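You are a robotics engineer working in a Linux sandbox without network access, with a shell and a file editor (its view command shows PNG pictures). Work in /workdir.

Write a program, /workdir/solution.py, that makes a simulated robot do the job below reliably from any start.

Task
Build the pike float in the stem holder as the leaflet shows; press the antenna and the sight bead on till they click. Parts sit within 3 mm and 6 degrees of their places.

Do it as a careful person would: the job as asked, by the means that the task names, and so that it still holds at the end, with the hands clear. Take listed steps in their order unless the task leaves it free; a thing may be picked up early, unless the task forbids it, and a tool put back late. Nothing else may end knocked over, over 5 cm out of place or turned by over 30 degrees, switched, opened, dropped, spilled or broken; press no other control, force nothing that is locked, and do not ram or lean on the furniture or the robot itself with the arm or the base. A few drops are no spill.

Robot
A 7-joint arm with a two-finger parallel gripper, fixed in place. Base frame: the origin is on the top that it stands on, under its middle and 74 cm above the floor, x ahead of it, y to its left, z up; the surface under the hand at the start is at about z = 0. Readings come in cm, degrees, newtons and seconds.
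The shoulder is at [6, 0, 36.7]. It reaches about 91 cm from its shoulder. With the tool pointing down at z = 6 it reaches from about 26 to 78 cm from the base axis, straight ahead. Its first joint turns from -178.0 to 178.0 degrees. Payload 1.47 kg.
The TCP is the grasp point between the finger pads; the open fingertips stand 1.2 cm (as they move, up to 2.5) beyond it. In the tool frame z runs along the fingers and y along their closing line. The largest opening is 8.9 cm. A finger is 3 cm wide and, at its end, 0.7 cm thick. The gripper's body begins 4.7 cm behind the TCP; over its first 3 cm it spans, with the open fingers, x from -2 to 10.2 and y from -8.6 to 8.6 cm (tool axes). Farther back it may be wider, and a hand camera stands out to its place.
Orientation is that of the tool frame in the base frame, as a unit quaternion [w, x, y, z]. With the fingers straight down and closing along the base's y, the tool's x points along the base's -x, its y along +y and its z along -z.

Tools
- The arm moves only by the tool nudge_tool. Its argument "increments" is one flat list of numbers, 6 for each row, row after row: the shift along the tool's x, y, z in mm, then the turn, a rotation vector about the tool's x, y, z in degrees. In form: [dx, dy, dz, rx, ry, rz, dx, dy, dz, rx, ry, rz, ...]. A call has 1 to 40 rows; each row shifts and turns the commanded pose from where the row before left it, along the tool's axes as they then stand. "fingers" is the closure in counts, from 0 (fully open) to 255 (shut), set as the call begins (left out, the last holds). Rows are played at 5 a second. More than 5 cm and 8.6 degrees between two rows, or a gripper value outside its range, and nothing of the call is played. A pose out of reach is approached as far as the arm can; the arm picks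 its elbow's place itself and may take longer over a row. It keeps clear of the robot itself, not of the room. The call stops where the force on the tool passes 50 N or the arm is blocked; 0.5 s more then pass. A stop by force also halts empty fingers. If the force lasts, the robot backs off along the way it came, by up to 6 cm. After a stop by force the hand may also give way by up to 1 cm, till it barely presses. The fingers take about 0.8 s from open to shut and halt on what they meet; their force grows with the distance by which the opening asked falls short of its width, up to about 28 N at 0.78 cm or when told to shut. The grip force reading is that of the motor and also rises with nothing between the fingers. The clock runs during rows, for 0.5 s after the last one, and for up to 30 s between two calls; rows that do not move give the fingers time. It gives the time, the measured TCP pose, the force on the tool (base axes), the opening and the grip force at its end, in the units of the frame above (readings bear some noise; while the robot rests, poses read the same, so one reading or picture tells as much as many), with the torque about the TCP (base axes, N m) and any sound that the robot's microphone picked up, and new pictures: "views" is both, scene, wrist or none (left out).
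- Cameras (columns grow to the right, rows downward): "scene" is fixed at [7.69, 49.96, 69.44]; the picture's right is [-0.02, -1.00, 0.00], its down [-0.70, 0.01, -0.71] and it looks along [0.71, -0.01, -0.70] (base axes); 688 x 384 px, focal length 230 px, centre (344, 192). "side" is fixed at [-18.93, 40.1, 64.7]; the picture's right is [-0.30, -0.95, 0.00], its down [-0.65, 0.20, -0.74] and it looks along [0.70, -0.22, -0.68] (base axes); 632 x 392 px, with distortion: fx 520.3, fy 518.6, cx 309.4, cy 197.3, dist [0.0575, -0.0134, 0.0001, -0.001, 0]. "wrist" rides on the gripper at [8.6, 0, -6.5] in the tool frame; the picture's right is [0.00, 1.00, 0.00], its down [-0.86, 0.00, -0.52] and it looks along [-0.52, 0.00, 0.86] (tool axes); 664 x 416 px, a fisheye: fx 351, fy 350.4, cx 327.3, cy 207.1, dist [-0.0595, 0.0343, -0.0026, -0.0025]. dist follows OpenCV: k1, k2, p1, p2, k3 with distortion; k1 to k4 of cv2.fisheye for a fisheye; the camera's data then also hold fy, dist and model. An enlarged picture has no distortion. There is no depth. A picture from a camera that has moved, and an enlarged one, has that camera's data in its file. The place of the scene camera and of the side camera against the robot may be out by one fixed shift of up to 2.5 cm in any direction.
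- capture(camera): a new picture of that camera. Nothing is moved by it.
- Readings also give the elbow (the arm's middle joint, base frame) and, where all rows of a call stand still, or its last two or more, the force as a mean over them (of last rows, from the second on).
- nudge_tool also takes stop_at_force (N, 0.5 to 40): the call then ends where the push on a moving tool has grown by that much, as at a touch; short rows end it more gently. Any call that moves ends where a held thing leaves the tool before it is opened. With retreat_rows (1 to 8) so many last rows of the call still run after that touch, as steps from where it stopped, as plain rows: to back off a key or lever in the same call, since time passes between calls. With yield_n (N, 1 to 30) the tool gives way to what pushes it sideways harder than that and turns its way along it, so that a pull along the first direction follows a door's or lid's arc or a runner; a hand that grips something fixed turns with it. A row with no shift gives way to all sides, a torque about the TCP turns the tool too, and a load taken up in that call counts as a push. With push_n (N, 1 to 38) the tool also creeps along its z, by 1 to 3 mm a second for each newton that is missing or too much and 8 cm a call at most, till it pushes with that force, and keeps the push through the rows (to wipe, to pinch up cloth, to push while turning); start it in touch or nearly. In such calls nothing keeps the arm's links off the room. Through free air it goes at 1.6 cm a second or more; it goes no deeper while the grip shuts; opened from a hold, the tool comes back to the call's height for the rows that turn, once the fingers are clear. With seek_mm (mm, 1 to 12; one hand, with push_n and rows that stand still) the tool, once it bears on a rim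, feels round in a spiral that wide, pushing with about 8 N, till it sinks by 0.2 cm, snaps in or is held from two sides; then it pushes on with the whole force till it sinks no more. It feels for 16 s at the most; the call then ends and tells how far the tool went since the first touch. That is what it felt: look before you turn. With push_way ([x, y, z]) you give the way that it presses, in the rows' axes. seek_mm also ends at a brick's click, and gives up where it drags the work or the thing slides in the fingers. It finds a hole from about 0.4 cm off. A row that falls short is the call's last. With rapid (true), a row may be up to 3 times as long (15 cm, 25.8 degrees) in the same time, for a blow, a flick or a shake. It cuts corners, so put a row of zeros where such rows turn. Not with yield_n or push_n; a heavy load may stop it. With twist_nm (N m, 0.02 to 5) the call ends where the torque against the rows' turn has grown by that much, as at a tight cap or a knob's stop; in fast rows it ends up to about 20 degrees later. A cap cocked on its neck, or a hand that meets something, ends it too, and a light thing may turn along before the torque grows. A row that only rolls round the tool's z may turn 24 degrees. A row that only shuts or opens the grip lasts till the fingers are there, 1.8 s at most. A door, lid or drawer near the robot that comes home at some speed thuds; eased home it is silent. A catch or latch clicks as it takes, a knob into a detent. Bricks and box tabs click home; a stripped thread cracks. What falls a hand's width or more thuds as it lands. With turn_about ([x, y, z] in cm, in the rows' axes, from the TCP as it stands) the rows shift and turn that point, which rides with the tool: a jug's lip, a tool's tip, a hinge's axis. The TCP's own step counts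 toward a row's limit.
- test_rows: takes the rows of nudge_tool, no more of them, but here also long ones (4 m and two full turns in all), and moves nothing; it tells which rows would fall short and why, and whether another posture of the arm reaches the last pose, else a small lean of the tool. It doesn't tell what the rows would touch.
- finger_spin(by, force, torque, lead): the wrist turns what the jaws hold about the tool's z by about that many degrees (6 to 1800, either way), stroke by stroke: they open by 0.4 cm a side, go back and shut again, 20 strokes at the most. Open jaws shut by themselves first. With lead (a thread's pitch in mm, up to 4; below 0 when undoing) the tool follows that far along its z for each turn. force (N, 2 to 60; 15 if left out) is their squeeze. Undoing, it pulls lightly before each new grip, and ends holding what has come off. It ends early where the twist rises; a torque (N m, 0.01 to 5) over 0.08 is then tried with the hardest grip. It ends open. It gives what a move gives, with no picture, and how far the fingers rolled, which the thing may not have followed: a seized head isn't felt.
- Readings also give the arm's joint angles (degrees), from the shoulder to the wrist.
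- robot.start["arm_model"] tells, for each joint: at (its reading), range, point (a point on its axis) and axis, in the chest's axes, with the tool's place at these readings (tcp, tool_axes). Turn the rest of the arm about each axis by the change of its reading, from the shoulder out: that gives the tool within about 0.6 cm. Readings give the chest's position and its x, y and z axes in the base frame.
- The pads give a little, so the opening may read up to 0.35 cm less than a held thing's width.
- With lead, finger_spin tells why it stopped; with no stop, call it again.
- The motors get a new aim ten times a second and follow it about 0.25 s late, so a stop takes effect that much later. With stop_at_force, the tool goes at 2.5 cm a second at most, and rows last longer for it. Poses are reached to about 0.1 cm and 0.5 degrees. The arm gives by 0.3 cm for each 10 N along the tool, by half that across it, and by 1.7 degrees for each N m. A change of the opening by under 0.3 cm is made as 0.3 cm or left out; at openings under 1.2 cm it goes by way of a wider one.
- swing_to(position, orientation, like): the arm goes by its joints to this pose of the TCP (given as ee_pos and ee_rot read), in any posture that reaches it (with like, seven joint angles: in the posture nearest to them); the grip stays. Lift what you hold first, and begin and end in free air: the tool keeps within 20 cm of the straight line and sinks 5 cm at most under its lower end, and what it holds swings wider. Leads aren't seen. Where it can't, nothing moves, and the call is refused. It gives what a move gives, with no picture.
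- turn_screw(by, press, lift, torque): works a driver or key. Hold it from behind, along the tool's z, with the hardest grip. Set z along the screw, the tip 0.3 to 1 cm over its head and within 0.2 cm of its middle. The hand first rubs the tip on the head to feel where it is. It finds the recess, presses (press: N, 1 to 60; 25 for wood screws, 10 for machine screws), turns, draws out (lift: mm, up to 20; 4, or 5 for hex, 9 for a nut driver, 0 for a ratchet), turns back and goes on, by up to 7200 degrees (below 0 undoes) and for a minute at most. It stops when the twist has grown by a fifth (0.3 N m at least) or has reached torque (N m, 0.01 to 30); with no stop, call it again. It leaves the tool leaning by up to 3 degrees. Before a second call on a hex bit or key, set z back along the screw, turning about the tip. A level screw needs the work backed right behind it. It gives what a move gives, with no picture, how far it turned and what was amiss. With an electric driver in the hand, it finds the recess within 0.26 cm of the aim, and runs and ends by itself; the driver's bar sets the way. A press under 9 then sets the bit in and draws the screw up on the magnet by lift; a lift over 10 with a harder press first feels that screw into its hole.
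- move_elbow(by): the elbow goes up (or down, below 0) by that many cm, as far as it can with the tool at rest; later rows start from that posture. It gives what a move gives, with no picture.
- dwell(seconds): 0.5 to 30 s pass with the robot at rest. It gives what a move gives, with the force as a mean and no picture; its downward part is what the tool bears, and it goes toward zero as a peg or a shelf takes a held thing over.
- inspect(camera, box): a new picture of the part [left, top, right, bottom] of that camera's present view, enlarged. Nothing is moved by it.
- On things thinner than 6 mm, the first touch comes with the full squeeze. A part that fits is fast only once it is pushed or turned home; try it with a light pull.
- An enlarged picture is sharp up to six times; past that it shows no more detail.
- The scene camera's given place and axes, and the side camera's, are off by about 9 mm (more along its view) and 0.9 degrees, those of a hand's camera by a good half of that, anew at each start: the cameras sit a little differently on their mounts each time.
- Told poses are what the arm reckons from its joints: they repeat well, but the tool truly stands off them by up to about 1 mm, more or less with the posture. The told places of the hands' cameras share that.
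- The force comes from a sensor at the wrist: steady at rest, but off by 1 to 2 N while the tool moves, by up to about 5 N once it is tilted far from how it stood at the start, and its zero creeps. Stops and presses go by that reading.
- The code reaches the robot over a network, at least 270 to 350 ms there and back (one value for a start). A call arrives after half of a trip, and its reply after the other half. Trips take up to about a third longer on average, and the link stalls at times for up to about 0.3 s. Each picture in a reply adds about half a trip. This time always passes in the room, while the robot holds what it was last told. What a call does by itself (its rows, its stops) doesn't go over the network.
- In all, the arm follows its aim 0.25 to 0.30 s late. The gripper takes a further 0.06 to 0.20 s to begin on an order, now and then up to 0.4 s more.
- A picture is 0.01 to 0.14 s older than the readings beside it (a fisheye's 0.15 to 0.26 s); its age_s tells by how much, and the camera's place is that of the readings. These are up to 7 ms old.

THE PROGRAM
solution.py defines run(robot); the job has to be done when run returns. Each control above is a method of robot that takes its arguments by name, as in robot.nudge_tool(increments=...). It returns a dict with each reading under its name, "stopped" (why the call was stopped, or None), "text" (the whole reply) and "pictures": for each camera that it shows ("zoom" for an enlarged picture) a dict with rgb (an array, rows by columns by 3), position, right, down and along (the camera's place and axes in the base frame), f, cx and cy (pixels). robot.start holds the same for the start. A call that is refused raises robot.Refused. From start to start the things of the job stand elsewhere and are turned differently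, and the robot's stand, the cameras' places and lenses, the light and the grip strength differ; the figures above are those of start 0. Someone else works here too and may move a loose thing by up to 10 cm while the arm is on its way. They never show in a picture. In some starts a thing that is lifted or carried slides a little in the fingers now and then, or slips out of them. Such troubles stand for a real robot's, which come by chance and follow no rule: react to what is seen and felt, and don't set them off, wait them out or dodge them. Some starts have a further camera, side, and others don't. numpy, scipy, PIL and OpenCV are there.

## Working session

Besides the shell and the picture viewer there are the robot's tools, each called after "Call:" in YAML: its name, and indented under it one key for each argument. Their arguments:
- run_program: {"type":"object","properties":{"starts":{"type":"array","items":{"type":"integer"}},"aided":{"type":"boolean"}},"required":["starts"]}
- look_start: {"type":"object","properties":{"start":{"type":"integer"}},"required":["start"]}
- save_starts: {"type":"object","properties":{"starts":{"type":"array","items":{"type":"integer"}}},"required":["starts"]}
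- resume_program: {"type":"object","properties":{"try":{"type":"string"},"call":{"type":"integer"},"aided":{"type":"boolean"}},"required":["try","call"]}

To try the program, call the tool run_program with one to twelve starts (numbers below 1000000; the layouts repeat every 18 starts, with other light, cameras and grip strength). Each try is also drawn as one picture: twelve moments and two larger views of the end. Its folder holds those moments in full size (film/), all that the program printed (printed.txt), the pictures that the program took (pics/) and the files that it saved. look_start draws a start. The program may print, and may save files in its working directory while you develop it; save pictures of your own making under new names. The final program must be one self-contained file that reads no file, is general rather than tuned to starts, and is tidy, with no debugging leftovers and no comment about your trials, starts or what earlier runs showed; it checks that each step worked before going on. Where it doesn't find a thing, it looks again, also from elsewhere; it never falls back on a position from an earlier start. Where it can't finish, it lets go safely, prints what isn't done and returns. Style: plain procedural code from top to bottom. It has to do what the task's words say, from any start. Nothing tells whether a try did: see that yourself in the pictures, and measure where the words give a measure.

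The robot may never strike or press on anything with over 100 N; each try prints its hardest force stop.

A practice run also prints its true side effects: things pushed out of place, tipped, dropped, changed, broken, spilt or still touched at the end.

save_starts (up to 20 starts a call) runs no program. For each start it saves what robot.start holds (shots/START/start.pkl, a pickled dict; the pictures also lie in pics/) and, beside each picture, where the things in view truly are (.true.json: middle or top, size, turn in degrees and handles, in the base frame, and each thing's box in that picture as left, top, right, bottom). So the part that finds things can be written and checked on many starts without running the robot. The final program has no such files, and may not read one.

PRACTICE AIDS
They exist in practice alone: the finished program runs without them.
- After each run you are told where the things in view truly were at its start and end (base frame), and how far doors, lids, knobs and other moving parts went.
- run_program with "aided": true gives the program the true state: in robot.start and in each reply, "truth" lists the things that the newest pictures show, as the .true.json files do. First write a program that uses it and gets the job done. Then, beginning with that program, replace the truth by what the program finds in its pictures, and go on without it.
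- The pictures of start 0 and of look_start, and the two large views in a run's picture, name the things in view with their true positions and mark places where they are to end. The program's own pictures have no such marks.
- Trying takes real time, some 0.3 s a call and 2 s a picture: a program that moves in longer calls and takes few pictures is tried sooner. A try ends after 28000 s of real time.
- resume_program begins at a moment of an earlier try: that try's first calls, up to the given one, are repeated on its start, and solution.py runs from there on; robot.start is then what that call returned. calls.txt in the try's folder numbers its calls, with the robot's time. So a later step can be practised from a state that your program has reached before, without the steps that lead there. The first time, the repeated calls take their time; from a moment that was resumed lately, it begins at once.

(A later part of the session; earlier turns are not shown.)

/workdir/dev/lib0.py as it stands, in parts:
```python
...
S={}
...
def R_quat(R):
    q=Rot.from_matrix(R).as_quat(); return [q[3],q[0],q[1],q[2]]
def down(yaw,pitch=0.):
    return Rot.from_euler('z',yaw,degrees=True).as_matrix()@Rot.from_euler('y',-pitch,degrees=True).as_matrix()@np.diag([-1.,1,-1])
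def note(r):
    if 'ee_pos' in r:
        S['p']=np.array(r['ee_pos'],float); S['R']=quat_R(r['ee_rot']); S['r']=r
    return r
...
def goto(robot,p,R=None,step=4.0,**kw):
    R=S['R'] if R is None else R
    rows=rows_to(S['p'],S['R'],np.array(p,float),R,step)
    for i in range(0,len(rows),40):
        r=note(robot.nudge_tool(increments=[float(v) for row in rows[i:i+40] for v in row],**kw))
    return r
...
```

View /workdir/dev/leaf.png

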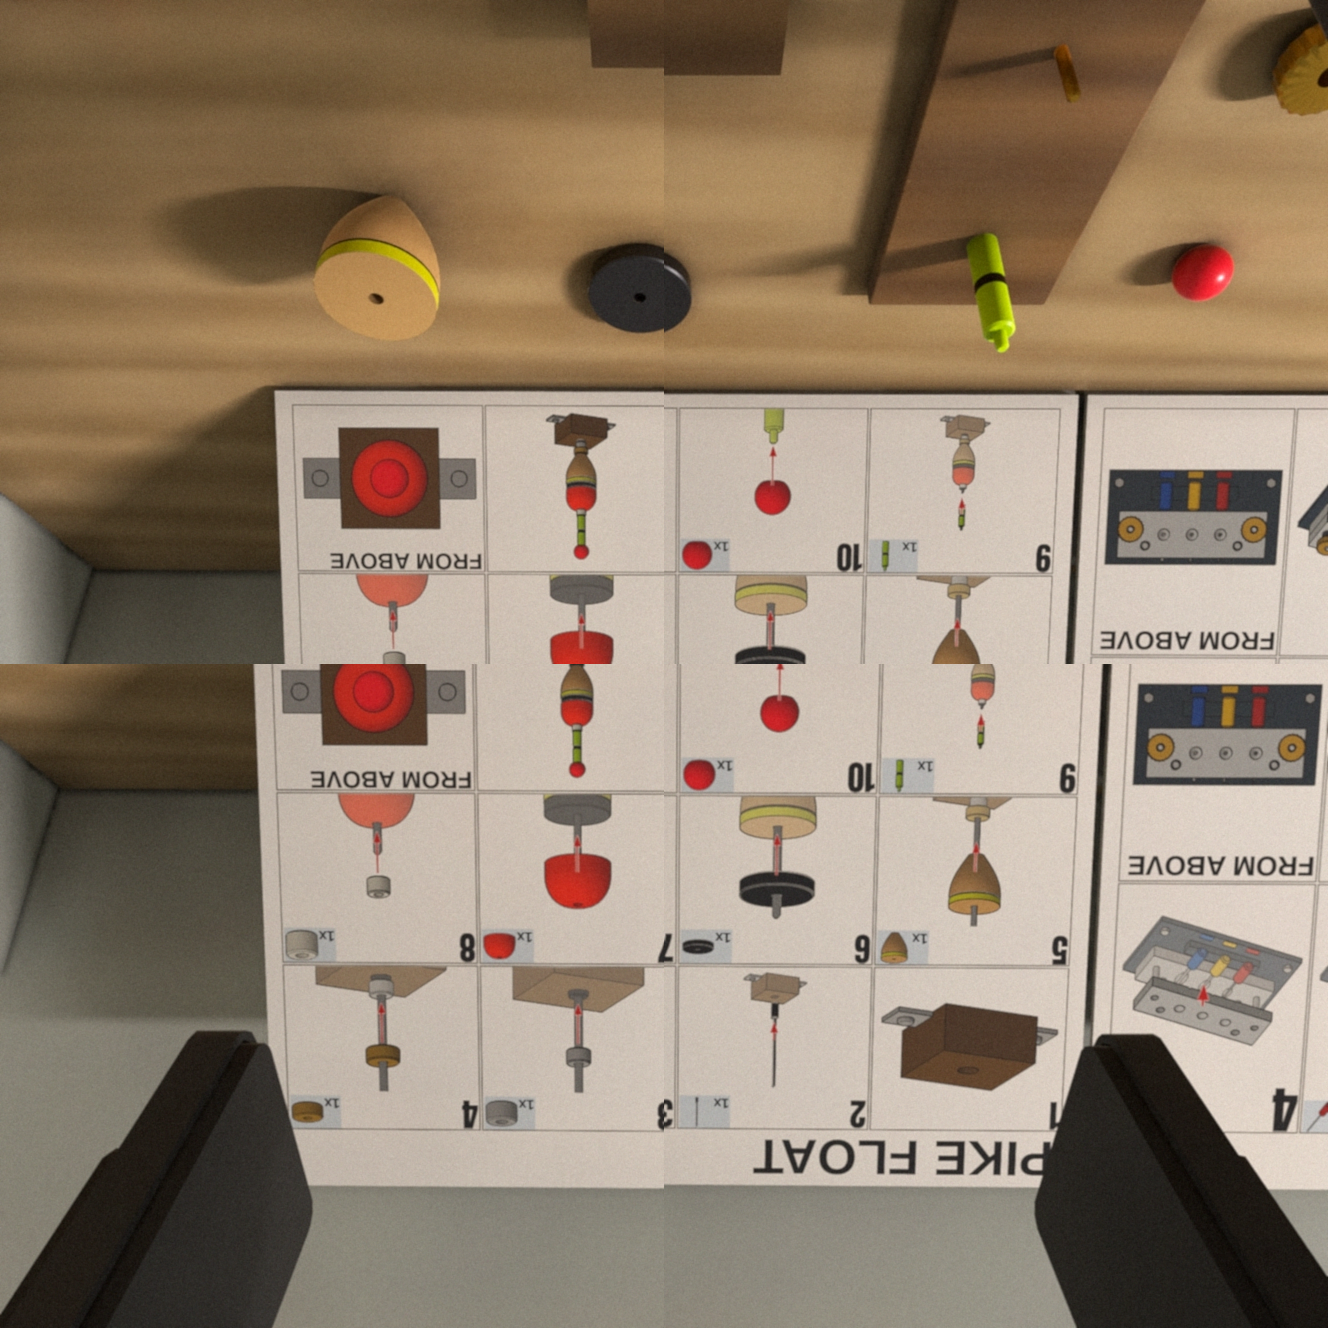

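```bash
cd /workdir/runs/004_start10/pics; python3 -c "
import cv2,numpy as np
ims=[cv2.imread(f'0{i}_zoom.png') for i in ('11','15','17')]
w=[cv2.imread(f'0{i}_wrist.png') for i in ('08','10','13','16','18','07')]
cv2.imwrite('/workdir/dev/a.png',np.vstack([np.hstack(ims),np.hstack(w[:3]),np.hstack(w[3:])]))"
```

```text
(no output)
```

View /workdir/dev/a.png

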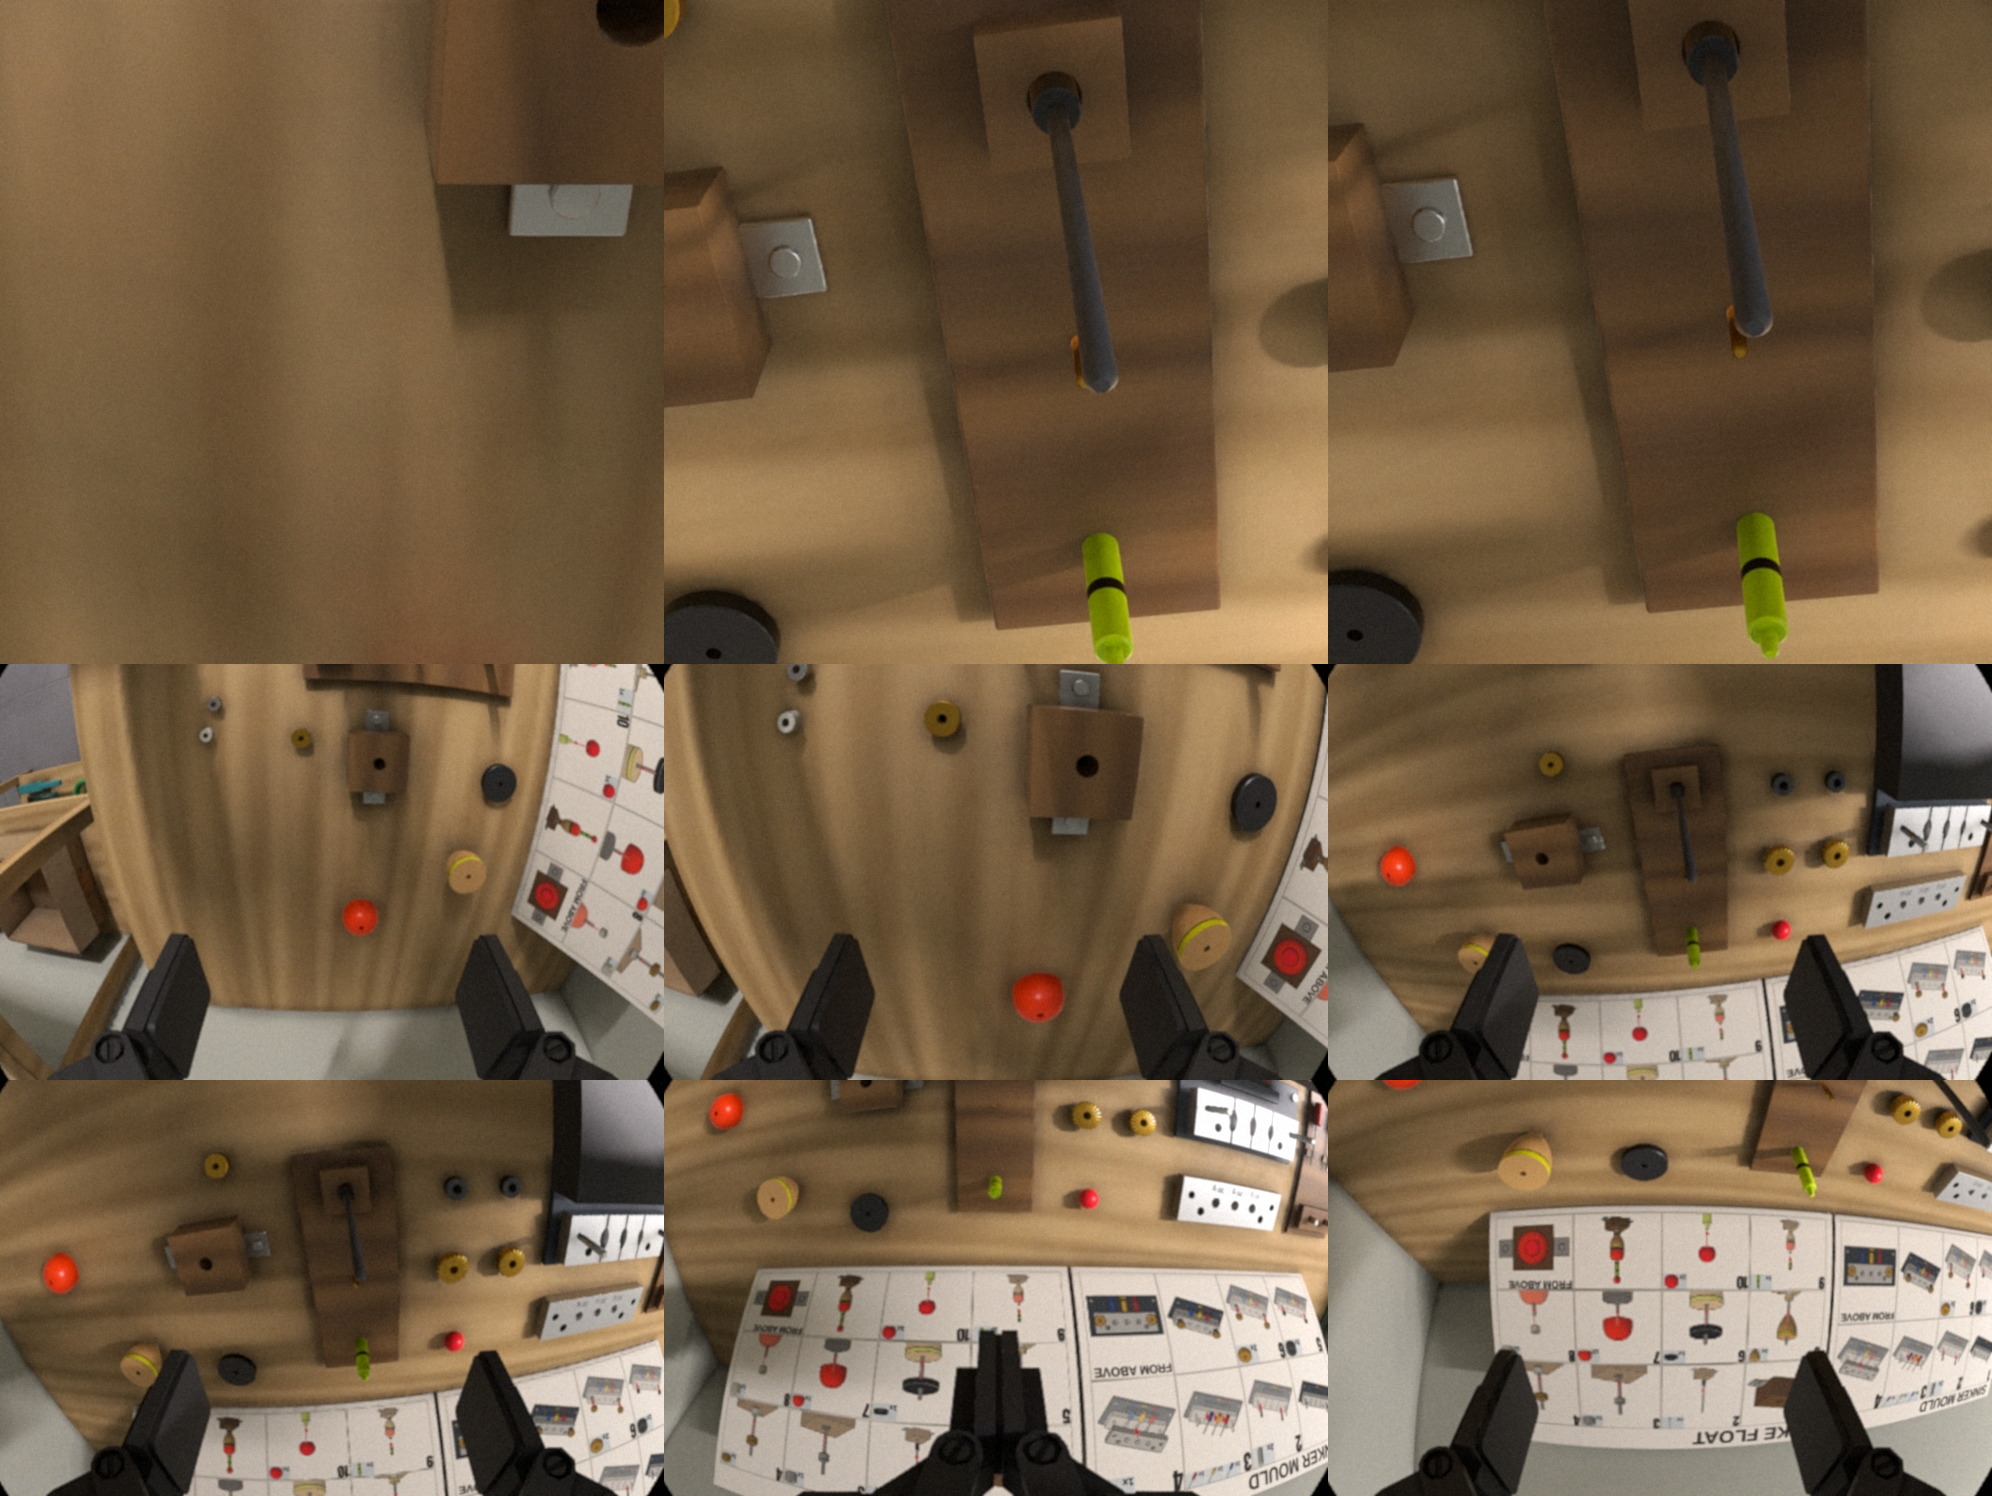

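Call:
save_starts:
  starts: [18,19,20,21,22,23,27,30,32,39,45,48,1003,1011,1020,500001,500002,777777,999998,123456]

```text
shots/18: start.pkl, pics/000_scene.true.json, pics/000_wrist.true.json, pics/000_side.true.json
shots/19: start.pkl, pics/000_scene.true.json, pics/000_wrist.true.json, pics/000_side.true.json
shots/20: start.pkl, pics/000_scene.true.json, pics/000_wrist.true.json, pics/000_side.true.json
shots/21: start.pkl, pics/000_scene.true.json, pics/000_wrist.true.json, pics/000_side.true.json
shots/22: start.pkl, pics/000_scene.true.json, pics/000_wrist.true.json, pics/000_side.true.json
shots/23: start.pkl, pics/000_scene.true.json, pics/000_wrist.true.json, pics/000_side.true.json
shots/27: start.pkl, pics/000_scene.true.json, pics/000_wrist.true.json, pics/000_side.true.json
shots/30: start.pkl, pics/000_scene.true.json, pics/000_wrist.true.json, pics/000_side.true.json
shots/32: start.pkl, pics/000_scene.true.json, pics/000_wrist.true.json, pics/000_side.true.json
shots/39: start.pkl, pics/000_scene.true.json, pics/000_wrist.true.json, pics/000_side.true.json
shots/45: start.pkl, pics/000_scene.true.json, pics/000_wrist.true.json, pics/000_side.true.json
shots/48: start.pkl, pics/000_scene.true.json, pics/000_wrist.true.json, pics/000_side.true.json
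shots/1003: start.pkl, pics/000_scene.true.json, pics/000_wrist.true.json, pics/000_side.true.json
shots/1011: start.pkl, pics/000_scene.true.json, pics/000_wrist.true.json, pics/000_side.true.json
shots/1020: start.pkl, pics/000_scene.true.json, pics/000_wrist.true.json, pics/000_side.true.json
shots/500001: start.pkl, pics/000_scene.true.json, pics/000_wrist.true.json, pics/000_side.true.json
shots/500002: start.pkl, pics/000_scene.true.json, pics/000_wrist.true.json, pics/000_side.true.json
shots/777777: start.pkl, pics/000_scene.true.json, pics/000_wrist.true.json, pics/000_side.true.json
shots/999998: start.pkl, pics/000_scene.true.json, pics/000_wrist.true.json, pics/000_side.true.json
shots/123456: start.pkl, pics/000_scene.true.json, pics/000_wrist.true.json, pics/000_side.true.json
```

```bash
cd /workdir; cat > /tmp/list2.py <<'E'
import json,glob,pickle,numpy as np,os
for s in sorted([int(x) for x in os.listdir('shots')],key=lambda s:(s%18,s)):
    d=pickle.load(open(f'shots/{s}/start.pkl','rb'))
    T={}
    for f in glob.glob(f'shots/{s}/pics/*.true.json'):
        for t in json.load(open(f))['things']:
            T[t['name']]=t
    g=lambda n:(T[n]['centre'],T[n]['tilt']) if n in T else None
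    print(s%18,s,d['ee_pos'],list(d['pictures'])[2:],d['pictures']['scene']['position'],d['pictures']['scene']['f'],g('balsa belly'),g('orange crown'),g('float stem'))
E
python3 /tmp/list2.py; pip list 2>/dev/null | head -50
```

```text
0 0 [39.33, 15.34, 26.83] ['side'] [ 7.69 49.96 69.44] 229.9 ([26.8, 15.5, 2.4], 0) ([38.4, 10.9, 1.5], 0) ([24.7, 26.3, 8.6], 0)
0 18 [46.27, -1.3, 29.3] ['side'] [65.2   5.52 88.67] 527.5 ([26.8, 15.5, 2.4], 0) ([38.4, 10.9, 1.5], 0) ([24.7, 26.3, 8.6], 0)
1 1 [40.73, -25.06, 30.63] ['side'] [ -2.6  -48.42 100.08] 343.1 ([4.7, -28.6, 2.4], 0) ([23.6, -50.1, 1.5], 0) ([14.0, -37.3, 8.6], 0)
1 19 [-1.37, -48.85, 28.62] ['side'] [-19.79 -75.52 128.53] 527.5 ([4.7, -28.6, 2.4], 0) ([23.6, -50.1, 1.5], 0) ([14.0, -37.3, 8.6], 0)
2 2 [35.36, 34.9, 33.45] ['side'] [59.68  4.79 93.14] 408.7 ([40.7, 31.9, 3.4], 0) ([44.3, 9.4, 1.5], 0) ([37.3, 21.6, 8.6], 0)
2 20 [34.67, 15.31, 30.79] ['side'] [72.48 11.37 92.2 ] 527.5 ([40.7, 31.9, 3.4], 0) ([44.3, 9.4, 1.5], 0) ([37.3, 21.6, 8.6], 0)
3 3 [33.0, 34.41, 31.01] ['side'] [60.42 -5.   88.68] 478.6 ([38.0, 16.8, 2.4], 180) ([58.0, 8.6, 1.5], 0) ([44.3, 18.3, 8.6], 0)
3 21 [45.39, 8.77, 27.12] ['side'] [82.12  4.98 86.16] 521.8 ([38.0, 16.8, 2.4], 180) ([58.0, 8.6, 1.5], 0) ([44.3, 18.3, 8.6], 0)
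3 39 [39.46, 10.8, 34.04] ['side'] [61.21 -4.05 88.44] 489.7 ([38.0, 16.8, 2.4], 180) ([58.0, 8.6, 1.5], 0) ([44.3, 18.3, 8.6], 0)
3 1011 [43.06, 31.57, 31.26] ['side'] [58.48  3.97 90.62] 456.2 ([38.0, 16.8, 2.4], 180) ([58.0, 8.6, 1.5], 0) ([44.3, 18.3, 8.6], 0)
4 4 [35.6, 28.34, 26.96] ['side'] [ 44.72  55.73 124.04] 527.5 ([16.8, 45.0, 2.4], 180) ([49.9, 28.7, 1.5], 0) ([26.0, 24.9, 8.6], 0)
4 22 [46.24, -0.97, 26.26] ['side'] [10.51  2.67 89.45] 527.5 ([16.8, 45.0, 2.4], 180) ([49.9, 28.7, 1.5], 0) ([26.0, 24.9, 8.6], 0)
5 5 [44.53, -12.56, 30.74] ['side'] [  8.1  -39.27  99.29] 396.8 ([16.8, -47.8, 2.4], 0) ([40.6, -45.3, 1.5], 0) ([26.4, -36.5, 8.6], 0)
5 23 [44.29, -13.45, 35.03] ['side'] [  3.72 -35.81  99.26] 399.7 ([16.8, -47.8, 2.4], 0) ([40.6, -45.3, 1.5], 0) ([26.4, -36.5, 8.6], 0)
6 6 [43.14, -16.74, 33.22] ['side'] [ 47.15 -10.61  95.46] 505.5 ([52.3, 30.5, 2.4], 0) ([57.4, 13.9, 1.5], 0) ([35.7, 20.6, 8.6], 0)
7 7 [32.84, 39.53, 25.56] ['side'] [59.62  7.05 96.69] 494.1 ([59.1, 34.8, 2.4], 0) ([55.7, 16.6, 1.5], 0) ([35.3, 17.2, 8.6], 0)
8 8 [18.52, 40.78, 28.88] ['side'] [28.79 -2.28 92.51] 447.9 ([57.7, 19.7, 2.4], 0) ([41.9, 40.5, 1.5], 0) ([22.9, 24.0, 8.6], 0)
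8 999998 [13.9, 44.37, 27.6] ['side'] [34.37  9.89 95.22] 403.3 ([57.7, 19.7, 2.4], 0) ([41.9, 40.5, 1.5], 0) ([22.9, 24.0, 8.6], 0)
9 9 [27.49, 31.7, 26.82] ['side'] [59.93 -1.75 93.46] 399.8 ([54.0, 42.2, 2.4], 0) ([82.9, 32.2, 1.5], 0) ([44.0, 22.2, 8.6], 0)
9 27 [44.74, 29.18, 31.94] ['side'] [84.16 -4.85 92.92] 527.5 ([54.0, 42.2, 2.4], 0) ([82.9, 32.2, 1.5], 0) ([44.0, 22.2, 8.6], 0)
9 45 [21.7, 47.43, 34.4] ['side'] [ 56.02   4.89 104.41] 371.8 ([54.0, 42.2, 2.4], 0) ([82.9, 32.2, 1.5], 0) ([44.0, 22.2, 8.6], 0)
10 10 [46.21, -3.26, 29.72] ['side'] [67.5  -2.05 91.41] 527.5 ([53.4, 37.6, 2.4], 0) ([62.2, 25.8, 1.5], 0) ([29.0, 22.2, 8.6], 0)
11 11 [41.33, 1.1, 34.34] ['side'] [25.49 -1.48 95.21] 342.0 ([48.9, 13.1, 2.4], 0) ([51.2, 22.1, 1.5], 0) ([28.1, 21.1, 8.6], 0)
12 12 [26.65, -26.11, 30.55] ['side'] [ 26.13 -26.51  91.73] 527.5 ([44.3, -14.4, 1.8], 73) ([60.5, -7.5, 1.5], 0) ([40.9, -5.0, 8.6], 0)
12 30 [46.23, 0.72, 34.39] ['side'] [ 29.77 -50.8  125.55] 527.5 ([44.3, -14.4, 1.8], 73) ([60.5, -7.5, 1.5], 0) ([40.9, -5.0, 8.6], 0)
12 48 [16.89, -37.3, 32.11] ['side'] [ 23.43 -14.59  95.25] 522.6 ([44.3, -14.4, 1.8], 73) ([60.5, -7.5, 1.5], 0) ([40.9, -5.0, 8.6], 0)
12 1020 [52.39, -10.47, 25.73] ['side'] [ 53.03 -46.32  92.99] 505.4 ([44.3, -14.4, 1.8], 73) ([60.5, -7.5, 1.5], 0) ([40.9, -5.0, 8.6], 0)
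12 123456 [24.7, -37.78, 30.66] ['side'] [ 31.14 -16.41  95.45] 493.3 ([44.3, -14.4, 1.8], 73) ([60.5, -7.5, 1.5], 0) ([40.9, -5.0, 8.6], 0)
13 13 [-0.26, -46.51, 31.47] ['side'] [  0.91 -72.21  90.27] 449.3 ([19.5, -67.5, 2.4], 0) ([7.7, -51.8, 1.5], 0) ([10.4, -33.2, 8.6], 0)
13 1003 [-16.81, -45.47, 27.5] ['side'] [ -1.36 -49.32  93.91] 482.2 ([19.5, -67.5, 2.4], 0) ([7.7, -51.8, 1.5], 0) ([10.4, -33.2, 8.6], 0)
14 14 [45.48, -8.69, 31.39] ['side'] [ 67.18 -12.92  92.95] 409.4 ([59.9, 31.4, 3.3], 0) ([56.0, 11.2, 1.5], 0) ([32.0, 22.9, 8.6], 0)
14 32 [41.61, 24.85, 33.72] ['side'] [73.52 -8.5  93.13] 432.1 ([59.9, 31.4, 3.3], 0) ([56.0, 11.2, 1.5], 0) ([32.0, 22.9, 8.6], 0)
15 15 [45.83, -6.6, 30.43] ['side'] [63.43  2.98 89.39] 474.5 ([20.6, 45.9, 2.4], 0) ([40.2, 34.7, 1.5], 0) ([22.8, 20.0, 8.6], 0)
15 500001 [33.51, 34.34, 34.49] ['side'] [55.23  7.25 92.47] 489.5 ([20.6, 45.9, 2.4], 0) ([40.2, 34.7, 1.5], 0) ([22.8, 20.0, 8.6], 0)
15 777777 [46.28, -1.16, 31.37] ['side'] [41.62 30.04 94.57] 454.0 ([20.6, 45.9, 2.4], 0) ([40.2, 34.7, 1.5], 0) ([22.8, 20.0, 8.6], 0)
16 16 [45.56, -8.29, 33.31] ['side'] [37.23  1.64 90.99] 527.5 ([53.0, 11.2, 2.4], 0) ([52.8, 31.0, 1.5], 0) ([38.0, 15.8, 8.6], 0)
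16 500002 [27.11, 36.61, 24.92] ['side'] [67.44 -0.86 90.08] 441.7 ([53.0, 11.2, 2.4], 0) ([52.8, 31.0, 1.5], 0) ([38.0, 15.8, 8.6], 0)
17 17 [37.3, 10.53, 35.33] ['side'] [60.57  6.52 97.06] 527.5 ([47.4, 13.9, 2.4], 0) ([56.3, 18.1, 1.5], 0) ([28.5, 22.1, 8.6], 0)
```

```bash
cd /workdir; cat >> dev/lib0.py <<'E'

def load_arm(start):
    m=start['arm_model']
    S['at']=np.array(m['at']); S['range']=np.array(m['range'])
    S['point']=np.array(m['point'])+start['chest position']; S['axis']=np.array(m['axis'])
    S['axis']/=np.linalg.norm(S['axis'],axis=1)[:,None]
    S['tcp']=np.array(m['tcp'])+start['chest position']; S['tool']=Rot.from_matrix(np.array(m['tool_axes']).T).as_matrix()
def fk(q):
    R=np.eye(3);t=np.zeros(3);P=[];A=[]
    turns=Rot.from_rotvec(S['axis']*np.radians(q-S['at'])[:,None]).as_matrix()
    for i in range(7):
        P.append(R@S['point'][i]+t);A.append(R@S['axis'][i])
        R=R@turns[i]; t=P[-1]-R@S['point'][i]
    return R@S['tcp']+t,R@S['tool'],np.array(P),np.array(A)
def ik(p,R,q0=None,j3=0.):
    p=np.array(p,float)
    az=np.degrees(np.arctan2(p[1],p[0]-6))
    if q0 is None:
        q0=np.array([az,10,j3,100,0,70,0.])
        _,R0,_,_=fk(q0)
        rel=R0.T@R
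        q0[6]=np.degrees(np.arctan2(rel[1,0]-rel[0,1],rel[0,0]+rel[1,1]))
    q=np.array(q0,float); free=[0,1,3,4,5,6]
    for it in range(60):
        t,Rt,P,A=fk(q)
        e=np.r_[p-t,30*Rot.from_matrix(R@Rt.T).as_rotvec()]
        if np.linalg.norm(e)<1e-3: break
        J=np.r_[np.cross(A,t-P).T,30*A.T][:,free]
        d=np.linalg.solve(J.T@J+1*np.eye(6),J.T@e)
        q[free]+=np.degrees(d)*min(1,.4/np.abs(d).max())
    q[6]=(q[6]+180)%360-180
    ok=np.linalg.norm(e)<.05 and (q>S['range'][:,0]).all() and (q<S['range'][:,1]).all()
    return q,ok
def swing(robot,p,R):
    q,ok=ik(p,R)
    q=np.clip(q,S['range'][:,0],S['range'][:,1])
    r=note(robot.swing_to(position=[float(v) for v in p],orientation=[float(v) for v in R_quat(R)],like=[float(v) for v in q]))
    print('swing',np.round(p,2),'want',np.round(q,1),ok,'got',r['joint angles'],r['ee_pos'],'t',r['clock'],r['stopped'])
    return r
def fingers(robot,c,n=1,**kw):
    return note(robot.nudge_tool(increments=[0.]*6*n,fingers=int(c),**kw))
def short(r,tag=''):
    extra=[l for l in r['text'].split('\n') if not l.startswith(('clock','ee_','ft_force','moment','opening','finger_force','joint angles','elbow','joints allow','chest'))]
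    print(tag,'t',r['clock'],'p',r['ee_pos'],'F',r['ft_force'],'M',r['moment'],'op',r['opening'],r['finger_force'],r['stopped'],extra)
def truth(r,name):
    for t in r['truth']:
        if t['name']==name: return t
E
cat > /tmp/t.py <<'E'
exec(open('dev/lib0.py').read())
import pickle,time
d=pickle.load(open('shots/10/start.pkl','rb'))
load_arm(d)
np.set_printoptions(precision=2,suppress=True)
print(fk(np.zeros(7)))
for q in ([117.2, 43.1, -113.2, 138.2, 74.9, 84.1, 60.2],[103.9, 81.1, -89.1, 124.7, 83.2, 84.2, 159.6]): print(fk(np.array(q))[0])
t=time.time()
for y in range(0,360,45): print(y,ik([45,20,5],down(y)))
print(time.time()-t)
print(ik([18.2,-20.1,2],down(90)),ik([76.8,25.1,2],down(90)))
E
python3 /tmp/t.py
cat dev/lib0.py > solution.py; cat >> solution.py <<'E'
def run(robot):
    note(robot.start); load_arm(robot.start)
    swing(robot,[52,12,25],down(90))
    swing(robot,[52,12,8],down(90))
    for c in [0,60,120,160,190,210,225,240,255]:
        short(fingers(robot,c),f'fingers {c}')
        short(goto(robot,[52,12,3.5],down(90)),'  hover')
        short(goto(robot,[52,12,0.5],down(90),step=0.2,stop_at_force=3),'  touch')
        short(note(robot.dwell(seconds=0.5)),'  dwell')
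        short(goto(robot,[52,12,8],down(90),views='wrist'),'  up')
    for c in [250,245,240,235,230,200,100]:
        short(fingers(robot,c),f'fingers {c}')
    for i in range(6):
        short(note(robot.nudge_tool(increments=[0.3,0,0,0,0,0])),'small')
    for i in range(4):
        short(note(robot.nudge_tool(increments=[0.,0,0,0,0,0])),'zero')
    for y in [36,126,216,306]:
        swing(robot,[52,12,25],down(y,0))
        robot.capture(camera='side'); robot.capture(camera='scene')
E
```

```text
(array([ -4.1 ,  -0.02, 124.94]), array([[-1.,  0., -0.],
       [-0., -1., -0.],
       [-0., -0.,  1.]]), array([[  6.  ,  -0.01,  36.7 ],
       [  6.  ,  -0.01,  36.7 ],
       [  5.99,  -0.01,  66.  ],
       [ 11.25,  -0.  ,  66.01],
       [  3.49,  -0.  , 100.26],
       [  3.49,  -0.  , 100.26],
       [ -4.11,  -0.01, 109.96]]), array([[ 0.,  0.,  1.],
       [ 0.,  1.,  0.],
       [-0.,  0.,  1.],
       [-0.,  1., -0.],
       [-0., -0.,  1.],
       [-0.,  1.,  0.],
       [-0., -0.,  1.]]))
[41.98 22.09 29.99]
[45.98 22.04 13.93]
0 (array([  27.16,   28.32,    0.  ,  134.16,    0.01,   17.52, -152.85]), np.True_)
45 (array([ 27.16,  28.32,   0.  , 134.16,   0.01,  17.53, 162.15]), np.True_)
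90 (array([ 27.15,  28.32,   0.  , 134.15,   0.01,  17.53, 117.14]), np.True_)
135 (array([ 27.16,  28.33,   0.  , 134.14,   0.01,  17.54,  72.15]), np.True_)
180 (array([ 27.16,  28.33,   0.  , 134.13,   0.01,  17.54,  27.15]), np.True_)
225 (array([ 27.17,  28.33,   0.  , 134.13,   0.01,  17.54, -17.84]), np.True_)
270 (array([ 27.17,  28.33,   0.  , 134.14,   0.01,  17.53, -62.84]), np.True_)
315 (array([  27.17,   28.32,    0.  ,  134.15,    0.01,   17.53, -107.84]), np.True_)
0.009931087493896484
(array([-58.75,  22.38,   0.  , 170.54,  -0.03, -12.91,  31.29]), np.True_) (array([ 19.52,  85.75,   0.  ,  27.75,  -0.01,  65.83, 109.53]), np.False_)
```

Call:
run_program:
  starts: [10]
  aided: true

```text
start 10: the program ran to its end; ended at 114 s after 76 calls; force stops 0; side effects: none; picture: runs/006_start10/film.png
truly, at the start (base frame, cm): float stem middle [29.0, 22.2, 8.6], turned 0.0 degrees; small steel ring middle [35.0, 9.8, 0.5], turned -1.0 degrees; large brass ring middle [39.3, 18.9, 0.5], turned 123.0 degrees; balsa belly middle [53.4, 37.6, 2.4], turned -125.0 degrees; black band middle [43.3, 41.5, 0.5], turned 57.0 degrees; orange crown middle [62.2, 25.8, 1.5], turned 60.0 degrees; white collar middle [38.3, 8.7, 0.5], turned -7.0 degrees; lime antenna middle [29.0, 38.2, 3.8], turned 0.0 degrees; red sight bead middle [18.9, 39.9, 1.0], turned -130.0 degrees; stock red and navy float middle [62.3, -32.6, 30.2], turned 158.0 degrees; blue-lidded stock jar middle [60.7, -35.0, 37.1], turned 180.0 degrees
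truly, at the end (base frame, cm): float stem middle [29.0, 22.2, 8.6], turned 0.0 degrees; small steel ring middle [35.0, 9.8, 0.5], turned -1.0 degrees; large brass ring middle [39.3, 18.9, 0.5], turned 123.0 degrees; balsa belly middle [53.4, 37.6, 2.4], turned -125.0 degrees; black band middle [43.3, 41.5, 0.5], turned 57.0 degrees; orange crown middle [62.2, 25.8, 1.5], turned 60.0 degrees; white collar middle [38.3, 8.7, 0.5], turned -7.0 degrees; lime antenna middle [29.0, 38.2, 3.8], turned 0.0 degrees; red sight bead middle [18.9, 39.9, 1.0], turned -130.0 degrees; peg board middle [29.0, 30.4, 1.7], turned 0.0 degrees; steel spacer middle [19.5, 23.2, 0.5], turned 0.0 degrees; thumb nut middle [19.8, 30.7, 0.8], turned 0.0 degrees
1, -0.2, -0.2] M [0.02, -0.01, -0.01] op 0.4 0.0 None ['mean force: [-0.12, -0.19, -0.29]']
fingers 240 t 82.0 p [51.87, 11.94, 8.02] F [-0.1, -0.2, -0.3] M [0.02, -0.01, -0.01] op 0.4 0.0 None ['mean force: [-0.1, -0.19, -0.29]']
fingers 235 t 83.6 p [51.87, 11.94, 8.02] F [-0.1, -0.2, -0.2] M [0.02, -0.02, -0.01] op 0.6 0.1 None ['mean force: [-0.08, -0.18, -0.25]']
fingers 230 t 85.3 p [51.87, 11.94, 8.01] F [-0.1, -0.3, -0.4] M [0.03, -0.01, -0.01] op 0.79 0.2 None ['mean force: [-0.1, -0.18, -0.25]']
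fingers 200 t 86.8 p [51.87, 11.93, 8.01] F [-0.1, -0.2, -0.2] M [0.03, -0.01, 0.0] op 1.88 0.1 None ['mean force: [-0.13, -0.19, -0.26]']
fingers 100 t 88.3 p [51.87, 11.93, 8.0] F [-0.1, -0.2, -0.3] M [0.02, -0.01, -0.01] op 5.4 0.0 None ['mean force: [-0.1, -0.21, -0.23]']
small t 89.4 p [51.87, 11.93, 8.0] F [-0.1, -0.2, -0.3] M [0.03, -0.01, 0.0] op 5.4 0.0 None []
small t 90.5 p [51.92, 11.85, 7.99] F [-0.1, -0.4, -0.2] M [0.06, -0.01, 0.0] op 5.4 0.0 None []
small t 91.6 p [51.92, 11.86, 7.98] F [-0.1, -0.3, -0.1] M [0.05, -0.01, 0.0] op 5.4 0.0 None []
small t 92.7 p [51.92, 11.87, 7.98] F [0.0, -0.4, -0.1] M [0.07, 0.01, 0.0] op 5.4 0.2 None []
small t 93.8 p [51.88, 11.78, 7.95] F [-0.2, -0.6, -0.2] M [0.09, -0.02, 0.0] op 5.4 0.0 None []
small t 94.9 p [51.88, 11.79, 7.96] F [-0.1, -0.4, 0.0] M [0.06, -0.02, 0.0] op 5.4 0.0 None []
zero t 96.0 p [51.88, 11.79, 7.96] F [-0.3, -0.5, -0.1] M [0.07, -0.04, 0.0] op 5.4 0.1 None ['mean force: [-0.24, -0.47, 0.03]']
zero t 97.1 p [51.88, 11.79, 7.96] F [-0.2, -0.5, 0.0] M [0.07, -0.03, 0.0] op 5.4 0.1 None ['mean force: [-0.22, -0.44, 0.05]']
zero t 98.2 p [51.88, 11.79, 7.96] F [-0.2, -0.4, 0.1] M [0.06, -0.03, 0.0] op 5.4 0.1 None ['mean force: [-0.24, -0.43, 0.06]']
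zero t 99.3 p [51.88, 11.79, 7.96] F [-0.3, -0.4, 0.1] M [0.06, -0.04, 0.01] op 5.4 0.1 None ['mean force: [-0.27, -0.42, 0.06]']
swing [52 12 25] want [ 14.6   6.4   0.  122.7   0.   50.9 158.6] True got [15.1, 6.2, -0.5, 122.8, 0.1, 50.9, 158.5] [51.97, 12.0, 25.06] t 101.5 None
swing [52 12 25] want [ 14.6   6.4   0.  122.7   0.   50.9  68.6] True got [10.5, 6.4, 4.2, 122.6, -0.7, 51.0, 69.1] [52.02, 11.98, 25.02] t 105.4 None
swing [52 12 25] want [ 14.6   6.4   0.  122.7   0.   50.9 -21.4] True got [13.3, 6.2, 1.4, 122.9, -0.4, 50.7, -21.1] [52.01, 12.06, 25.01] t 109.3 None
swing [52 12 25] want [  14.6    6.4    0.   122.7    0.    50.9 -111.4] True got [8.3, 6.4, 6.6, 122.7, -1.2, 50.9, -110.4] [52.04, 12.05, 25.0] t 113.1 None
```

```bash
cd /workdir; head -62 runs/006_start10/printed.txt | cut -c1-260; ls runs/006_start10/pics | grep png | tr '\n' ' '
```

```text
swing [52 12 25] want [ 14.6   6.4   0.  122.7   0.   50.9 104.6] True got [15.2, 6.5, -0.4, 122.5, -0.2, 51.1, 104.9] [52.01, 12.09, 25.0] t 3.1 None
swing [52 12  8] want [ 14.6  27.5   0.  127.    0.   25.5 104.6] True got [15.1, 27.6, -0.4, 126.8, 0.9, 25.9, 104.0] [51.96, 12.03, 7.98] t 4.7 None
fingers 0 t 5.8 p [52.01, 12.01, 7.97] F [-0.1, 0.0, 0.1] M [0.0, -0.01, 0.0] op 8.88 0.2 None ['mean force: [-0.14, -0.03, 0.07]']
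  hover t 7.1 p [52.07, 11.95, 3.59] F [0.1, 0.1, 0.0] M [-0.02, 0.02, -0.01] op 8.88 0.0 None []
  touch t 10.8 p [52.04, 11.97, 1.24] F [-0.7, 0.0, 1.0] M [-0.03, -0.05, -0.01] op 8.88 0.1 stopped in row 14: the force on the tool changed by as much as was asked; the commanded pose now lies on the row's line, as far along as the tool got ["stopped in row 
  dwell t 12.1 p [51.91, 11.96, 1.26] F [0.0, 0.1, 0.0] M [-0.01, 0.0, 0.0] op 8.88 0.3 None ['mean force: [-0.01, 0.06, 0.13]']
  up t 13.6 p [52.01, 12.04, 8.01] F [-0.1, -0.1, -0.2] M [0.01, -0.01, -0.01] op 8.88 0.1 None []
fingers 60 t 15.1 p [52.04, 12.05, 8.0] F [0.0, -0.2, -0.4] M [0.02, 0.0, 0.0] op 6.79 0.1 None ['mean force: [-0.08, -0.03, -0.27]']
  hover t 16.4 p [52.08, 12.02, 3.53] F [0.0, 0.0, 0.0] M [-0.01, -0.02, 0.0] op 6.79 0.0 None []
  touch t 19.4 p [52.03, 11.99, 1.96] F [-0.2, 0.2, 0.4] M [-0.03, -0.01, 0.0] op 6.79 0.2 stopped in row 11: the force on the tool changed by as much as was asked; the commanded pose now lies on the row's line, as far along as the tool got ["stopped in row 11
  dwell t 20.7 p [52.03, 11.99, 1.96] F [0.1, 0.1, 0.3] M [-0.02, -0.02, 0.0] op 6.79 0.7 None ['mean force: [-0.06, 0.18, 0.25]']
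  up t 22.1 p [51.95, 12.0, 8.01] F [-0.1, 0.0, -0.3] M [-0.01, -0.01, -0.02] op 6.79 0.0 None []
fingers 120 t 23.8 p [51.95, 12.04, 7.98] F [-0.1, 0.1, -0.4] M [-0.02, -0.01, -0.02] op 4.68 0.0 None ['mean force: [-0.02, 0.06, -0.4]']
  hover t 25.3 p [52.02, 11.99, 3.5] F [-0.1, 0.0, -0.2] M [0.0, -0.01, 0.01] op 4.68 0.0 None []
  touch t 27.8 p [52.01, 11.98, 2.38] F [-0.2, 0.1, -0.2] M [-0.02, -0.03, 0.0] op 4.68 0.0 stopped in row 8: the force on the tool changed by as much as was asked; the commanded pose now lies on the row's line, as far along as the tool got ["stopped in row 8:
  dwell t 29.1 p [52.03, 11.98, 2.38] F [-0.1, -0.1, 0.0] M [0.0, -0.02, 0.01] op 4.68 0.2 None ['mean force: [-0.16, -0.09, -0.1]']
  up t 30.4 p [51.94, 12.01, 7.98] F [0.4, 0.5, -0.2] M [-0.05, 0.05, 0.0] op 4.68 0.0 None []
fingers 160 t 32.1 p [51.99, 12.02, 7.97] F [0.0, -0.1, -0.3] M [0.01, 0.01, 0.0] op 3.29 0.0 None ['mean force: [-0.08, -0.11, -0.33]']
  hover t 33.4 p [52.11, 12.01, 3.56] F [0.0, -0.3, -0.3] M [0.04, -0.01, 0.0] op 3.29 0.0 None []
  touch t 35.8 p [51.97, 12.01, 2.51] F [0.2, -0.2, 0.5] M [-0.01, 0.02, 0.01] op 3.29 0.0 stopped in row 8: the force on the tool changed by as much as was asked; the commanded pose now lies on the row's line, as far along as the tool got ["stopped in row 8: 
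  dwell t 37.2 p [51.95, 12.02, 2.52] F [0.1, 0.1, 0.3] M [-0.02, -0.01, 0.01] op 3.29 0.1 None ['mean force: [0.16, -0.05, 0.29]']
  up t 38.5 p [51.94, 12.01, 7.96] F [-0.1, 0.1, -0.3] M [-0.01, -0.02, 0.0] op 3.29 0.0 None []
fingers 190 t 39.9 p [51.98, 11.98, 7.99] F [-0.3, 0.0, -0.3] M [0.0, -0.04, -0.01] op 2.28 0.1 None ['mean force: [-0.15, 0.0, -0.2]']
  hover t 41.2 p [52.05, 12.03, 3.52] F [0.2, -0.1, -0.2] M [0.02, 0.03, 0.01] op 2.28 0.1 None []
  touch t 43.6 p [52.13, 12.04, 2.55] F [-0.3, 0.0, 0.3] M [-0.01, -0.01, 0.01] op 2.28 0.0 stopped in row 7: the force on the tool changed by as much as was asked; the commanded pose now lies on the row's line, as far along as the tool got ["stopped in row 7:
  dwell t 44.9 p [51.99, 12.01, 2.56] F [-0.1, -0.2, 0.1] M [0.01, -0.01, 0.0] op 2.28 0.0 None ['mean force: [-0.05, -0.09, 0.06]']
  up t 46.2 p [51.97, 11.95, 8.01] F [-0.4, -0.1, -0.3] M [0.0, -0.04, -0.02] op 2.28 0.0 None []
fingers 210 t 47.7 p [52.04, 11.98, 8.01] F [-0.1, -0.1, -0.3] M [0.0, -0.02, -0.01] op 1.6 0.1 None ['mean force: [-0.04, -0.02, -0.4]']
  hover t 49.0 p [52.1, 12.07, 3.47] F [-0.2, 0.0, -0.1] M [0.0, -0.04, 0.01] op 1.6 0.0 None []
  touch t 51.1 p [52.04, 12.03, 2.56] F [-0.3, -0.2, 0.0] M [0.03, -0.03, -0.01] op 1.6 0.1 stopped in row 7: the force on the tool changed by as much as was asked; the commanded pose now lies on the row's line, as far along as the tool got ["stopped in row 7:
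  dwell t 52.5 p [52.03, 12.02, 2.56] F [-0.2, -0.1, -0.1] M [0.01, -0.03, 0.0] op 1.6 0.0 None ['mean force: [-0.07, -0.1, -0.1]']
  up t 53.8 p [51.88, 11.93, 7.93] F [-0.4, -0.2, 0.0] M [0.02, -0.07, 0.0] op 1.6 0.2 None []
fingers 225 t 55.2 p [51.91, 12.0, 8.02] F [-0.3, -0.3, -0.1] M [0.05, -0.05, 0.0] op 1.0 0.1 None ['mean force: [-0.22, -0.22, -0.07]']
  hover t 56.5 p [52.08, 12.0, 3.49] F [-0.1, -0.2, -0.2] M [0.03, -0.03, 0.0] op 1.0 0.0 None []
  touch t 58.8 p [51.97, 11.94, 2.54] F [-0.3, -0.3, 0.4] M [0.04, -0.01, 0.0] op 1.0 0.0 stopped in row 7: the force on the tool changed by as much as was asked; the commanded pose now lies on the row's line, as far along as the tool got ["stopped in row 7: t
  dwell t 60.1 p [51.98, 11.93, 2.54] F [-0.1, -0.1, 0.2] M [0.02, -0.01, 0.0] op 1.0 0.1 None ['mean force: [-0.16, -0.06, 0.11]']
  up t 61.4 p [51.95, 12.02, 8.01] F [-0.1, 0.1, -0.2] M [-0.03, -0.01, 0.01] op 1.0 0.0 None []
fingers 240 t 63.3 p [51.97, 12.02, 8.02] F [-0.1, -0.1, -0.1] M [0.01, -0.02, 0.0] op 0.6 0.0 None ['mean force: [-0.02, 0.02, -0.15]']
  hover t 64.6 p [52.09, 12.08, 3.44] F [-0.2, 0.0, -0.1] M [-0.01, -0.02, -0.01] op 0.6 0.1 None []
  touch t 66.8 p [52.04, 12.07, 2.52] F [-0.4, 0.0, 0.2] M [0.0, -0.03, -0.01] op 0.6 0.0 stopped in row 7: the force on the tool changed by as much as was asked; the commanded pose now lies on the row's line, as far along as the tool got ["stopped in row 7: t
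  dwell t 68.1 p [52.03, 12.06, 2.52] F [-0.2, 0.0, 0.1] M [0.01, -0.03, -0.01] op 0.6 0.1 None ['mean force: [-0.24, -0.01, 0.05]']
  up t 69.6 p [51.93, 11.9, 8.03] F [-0.3, -0.2, -0.2] M [0.04, -0.03, -0.01] op 0.6 0.1 None []
fingers 255 t 71.0 p [51.97, 11.94, 8.0] F [-0.1, -0.3, -0.3] M [0.05, -0.01, 0.0] op 0.0 23.1 None ['mean force: [-0.1, -0.14, -0.24]']
  hover t 72.3 p [52.0, 12.01, 3.54] F [0.1, -0.2, -0.4] M [0.03, 0.0, 0.0] op 0.0 22.7 None []
  touch t 74.7 p [52.08, 11.98, 2.46] F [-0.1, -0.5, -0.1] M [0.07, -0.02, 0.0] op 0.0 22.5 stopped in row 8: the force on the tool changed by as much as was asked; the commanded pose now lies on the row's line, as far along as the tool got ["stopped in row 8:
  dwell t 76.0 p [52.07, 12.0, 2.46] F [-0.2, -0.4, 0.0] M [0.05, -0.04, -0.01] op 0.0 22.4 None ['mean force: [-0.05, -0.47, 0.06]']
  up t 77.3 p [51.82, 11.93, 8.02] F [0.0, -0.3, -0.2] M [0.04, 0.0, -0.01] op 0.0 22.8 None []
fingers 250 t 79.2 p [51.87, 11.94, 8.03] F [0.0, -0.1, -0.4] M [0.01, 0.0, 0.0] op 0.2 0.0 None ['mean force: [-0.13, -0.18, -0.3]']
fingers 245 t 80.9 p [51.87, 11.94, 8.02] F [-0.1, -0.2, -0.2] M [0.02, -0.01, -0.01] op 0.4 0.0 None ['mean force: [-0.12, -0.19, -0.29]']
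fingers 240 t 82.0 p [51.87, 11.94, 8.02] F [-0.1, -0.2, -0.3] M [0.02, -0.01, -0.01] op 0.4 0.0 None ['mean force: [-0.1, -0.19, -0.29]']
fingers 235 t 83.6 p [51.87, 11.94, 8.02] F [-0.1, -0.2, -0.2] M [0.02, -0.02, -0.01] op 0.6 0.1 None ['mean force: [-0.08, -0.18, -0.25]']
fingers 230 t 85.3 p [51.87, 11.94, 8.01] F [-0.1, -0.3, -0.4] M [0.03, -0.01, -0.01] op 0.79 0.2 None ['mean force: [-0.1, -0.18, -0.25]']
fingers 200 t 86.8 p [51.87, 11.93, 8.01] F [-0.1, -0.2, -0.2] M [0.03, -0.01, 0.0] op 1.88 0.1 None ['mean force: [-0.13, -0.19, -0.26]']
fingers 100 t 88.3 p [51.87, 11.93, 8.0] F [-0.1, -0.2, -0.3] M [0.02, -0.01, -0.01] op 5.4 0.0 None ['mean force: [-0.1, -0.21, -0.23]']
small t 89.4 p [51.87, 11.93, 8.0] F [-0.1, -0.2, -0.3] M [0.03, -0.01, 0.0] op 5.4 0.0 None []
small t 90.5 p [51.92, 11.85, 7.99] F [-0.1, -0.4, -0.2] M [0.06, -0.01, 0.0] op 5.4 0.0 None []
small t 91.6 p [51.92, 11.86, 7.98] F [-0.1, -0.3, -0.1] M [0.05, -0.01, 0.0] op 5.4 0.0 None []
small t 92.7 p [51.92, 11.87, 7.98] F [0.0, -0.4, -0.1] M [0.07, 0.01, 0.0] op 5.4 0.2 None []
small t 93.8 p [51.88, 11.78, 7.95] F [-0.2, -0.6, -0.2] M [0.09, -0.02, 0.0] op 5.4 0.0 None []
small t 94.9 p [51.88, 11.79, 7.96] F [-0.1, -0.4, 0.0] M [0.06, -0.02, 0.0] op 5.4 0.0 None []
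zero t 96.0 p [51.88, 11.79, 7.96] F [-0.3, -0.5, -0.1] M [0.07, -0.04, 0.0] op 5.4 0.1 None ['mean force: [-0.24, -0.47, 0.03]']
zero t 97.1 p [51.88, 11.79, 7.96] F [-0.2, -0.5, 0.0] M [0.07, -0.03, 0.0] op 5.4 0.1 None ['mean force: [-0.22, -0.44, 0.05]']
000_scene.png 000_side.png 000_wrist.png 009_wrist.png 015_wrist.png 022_wrist.png 028_wrist.png 035_wrist.png 041_wrist.png 047_wrist.png 054_wrist.png 060_wrist.png 084_side.png 085_scene.png 087_side.png 088_scene.png 090_side.png 091_scene.png 093_side.png 094_scene.png 
```

```bash
cd /workdir/runs/006_start10/pics; python3 -c "
import cv2,numpy as np
a=[cv2.imread(f'0{i}_side.png') for i in (84,87,90,93)]
b=[cv2.resize(cv2.imread(f'0{i}_scene.png'),(632,353)) for i in (85,88,91,94)]
w=[cv2.resize(cv2.imread(f'0{i}_wrist.png'),(632,396)) for i in (22,35,47,54)]
cv2.imwrite('/workdir/dev/a.png',np.vstack([np.hstack(a),np.hstack(b),np.hstack(w)]))"
```

```text
(no output)
```

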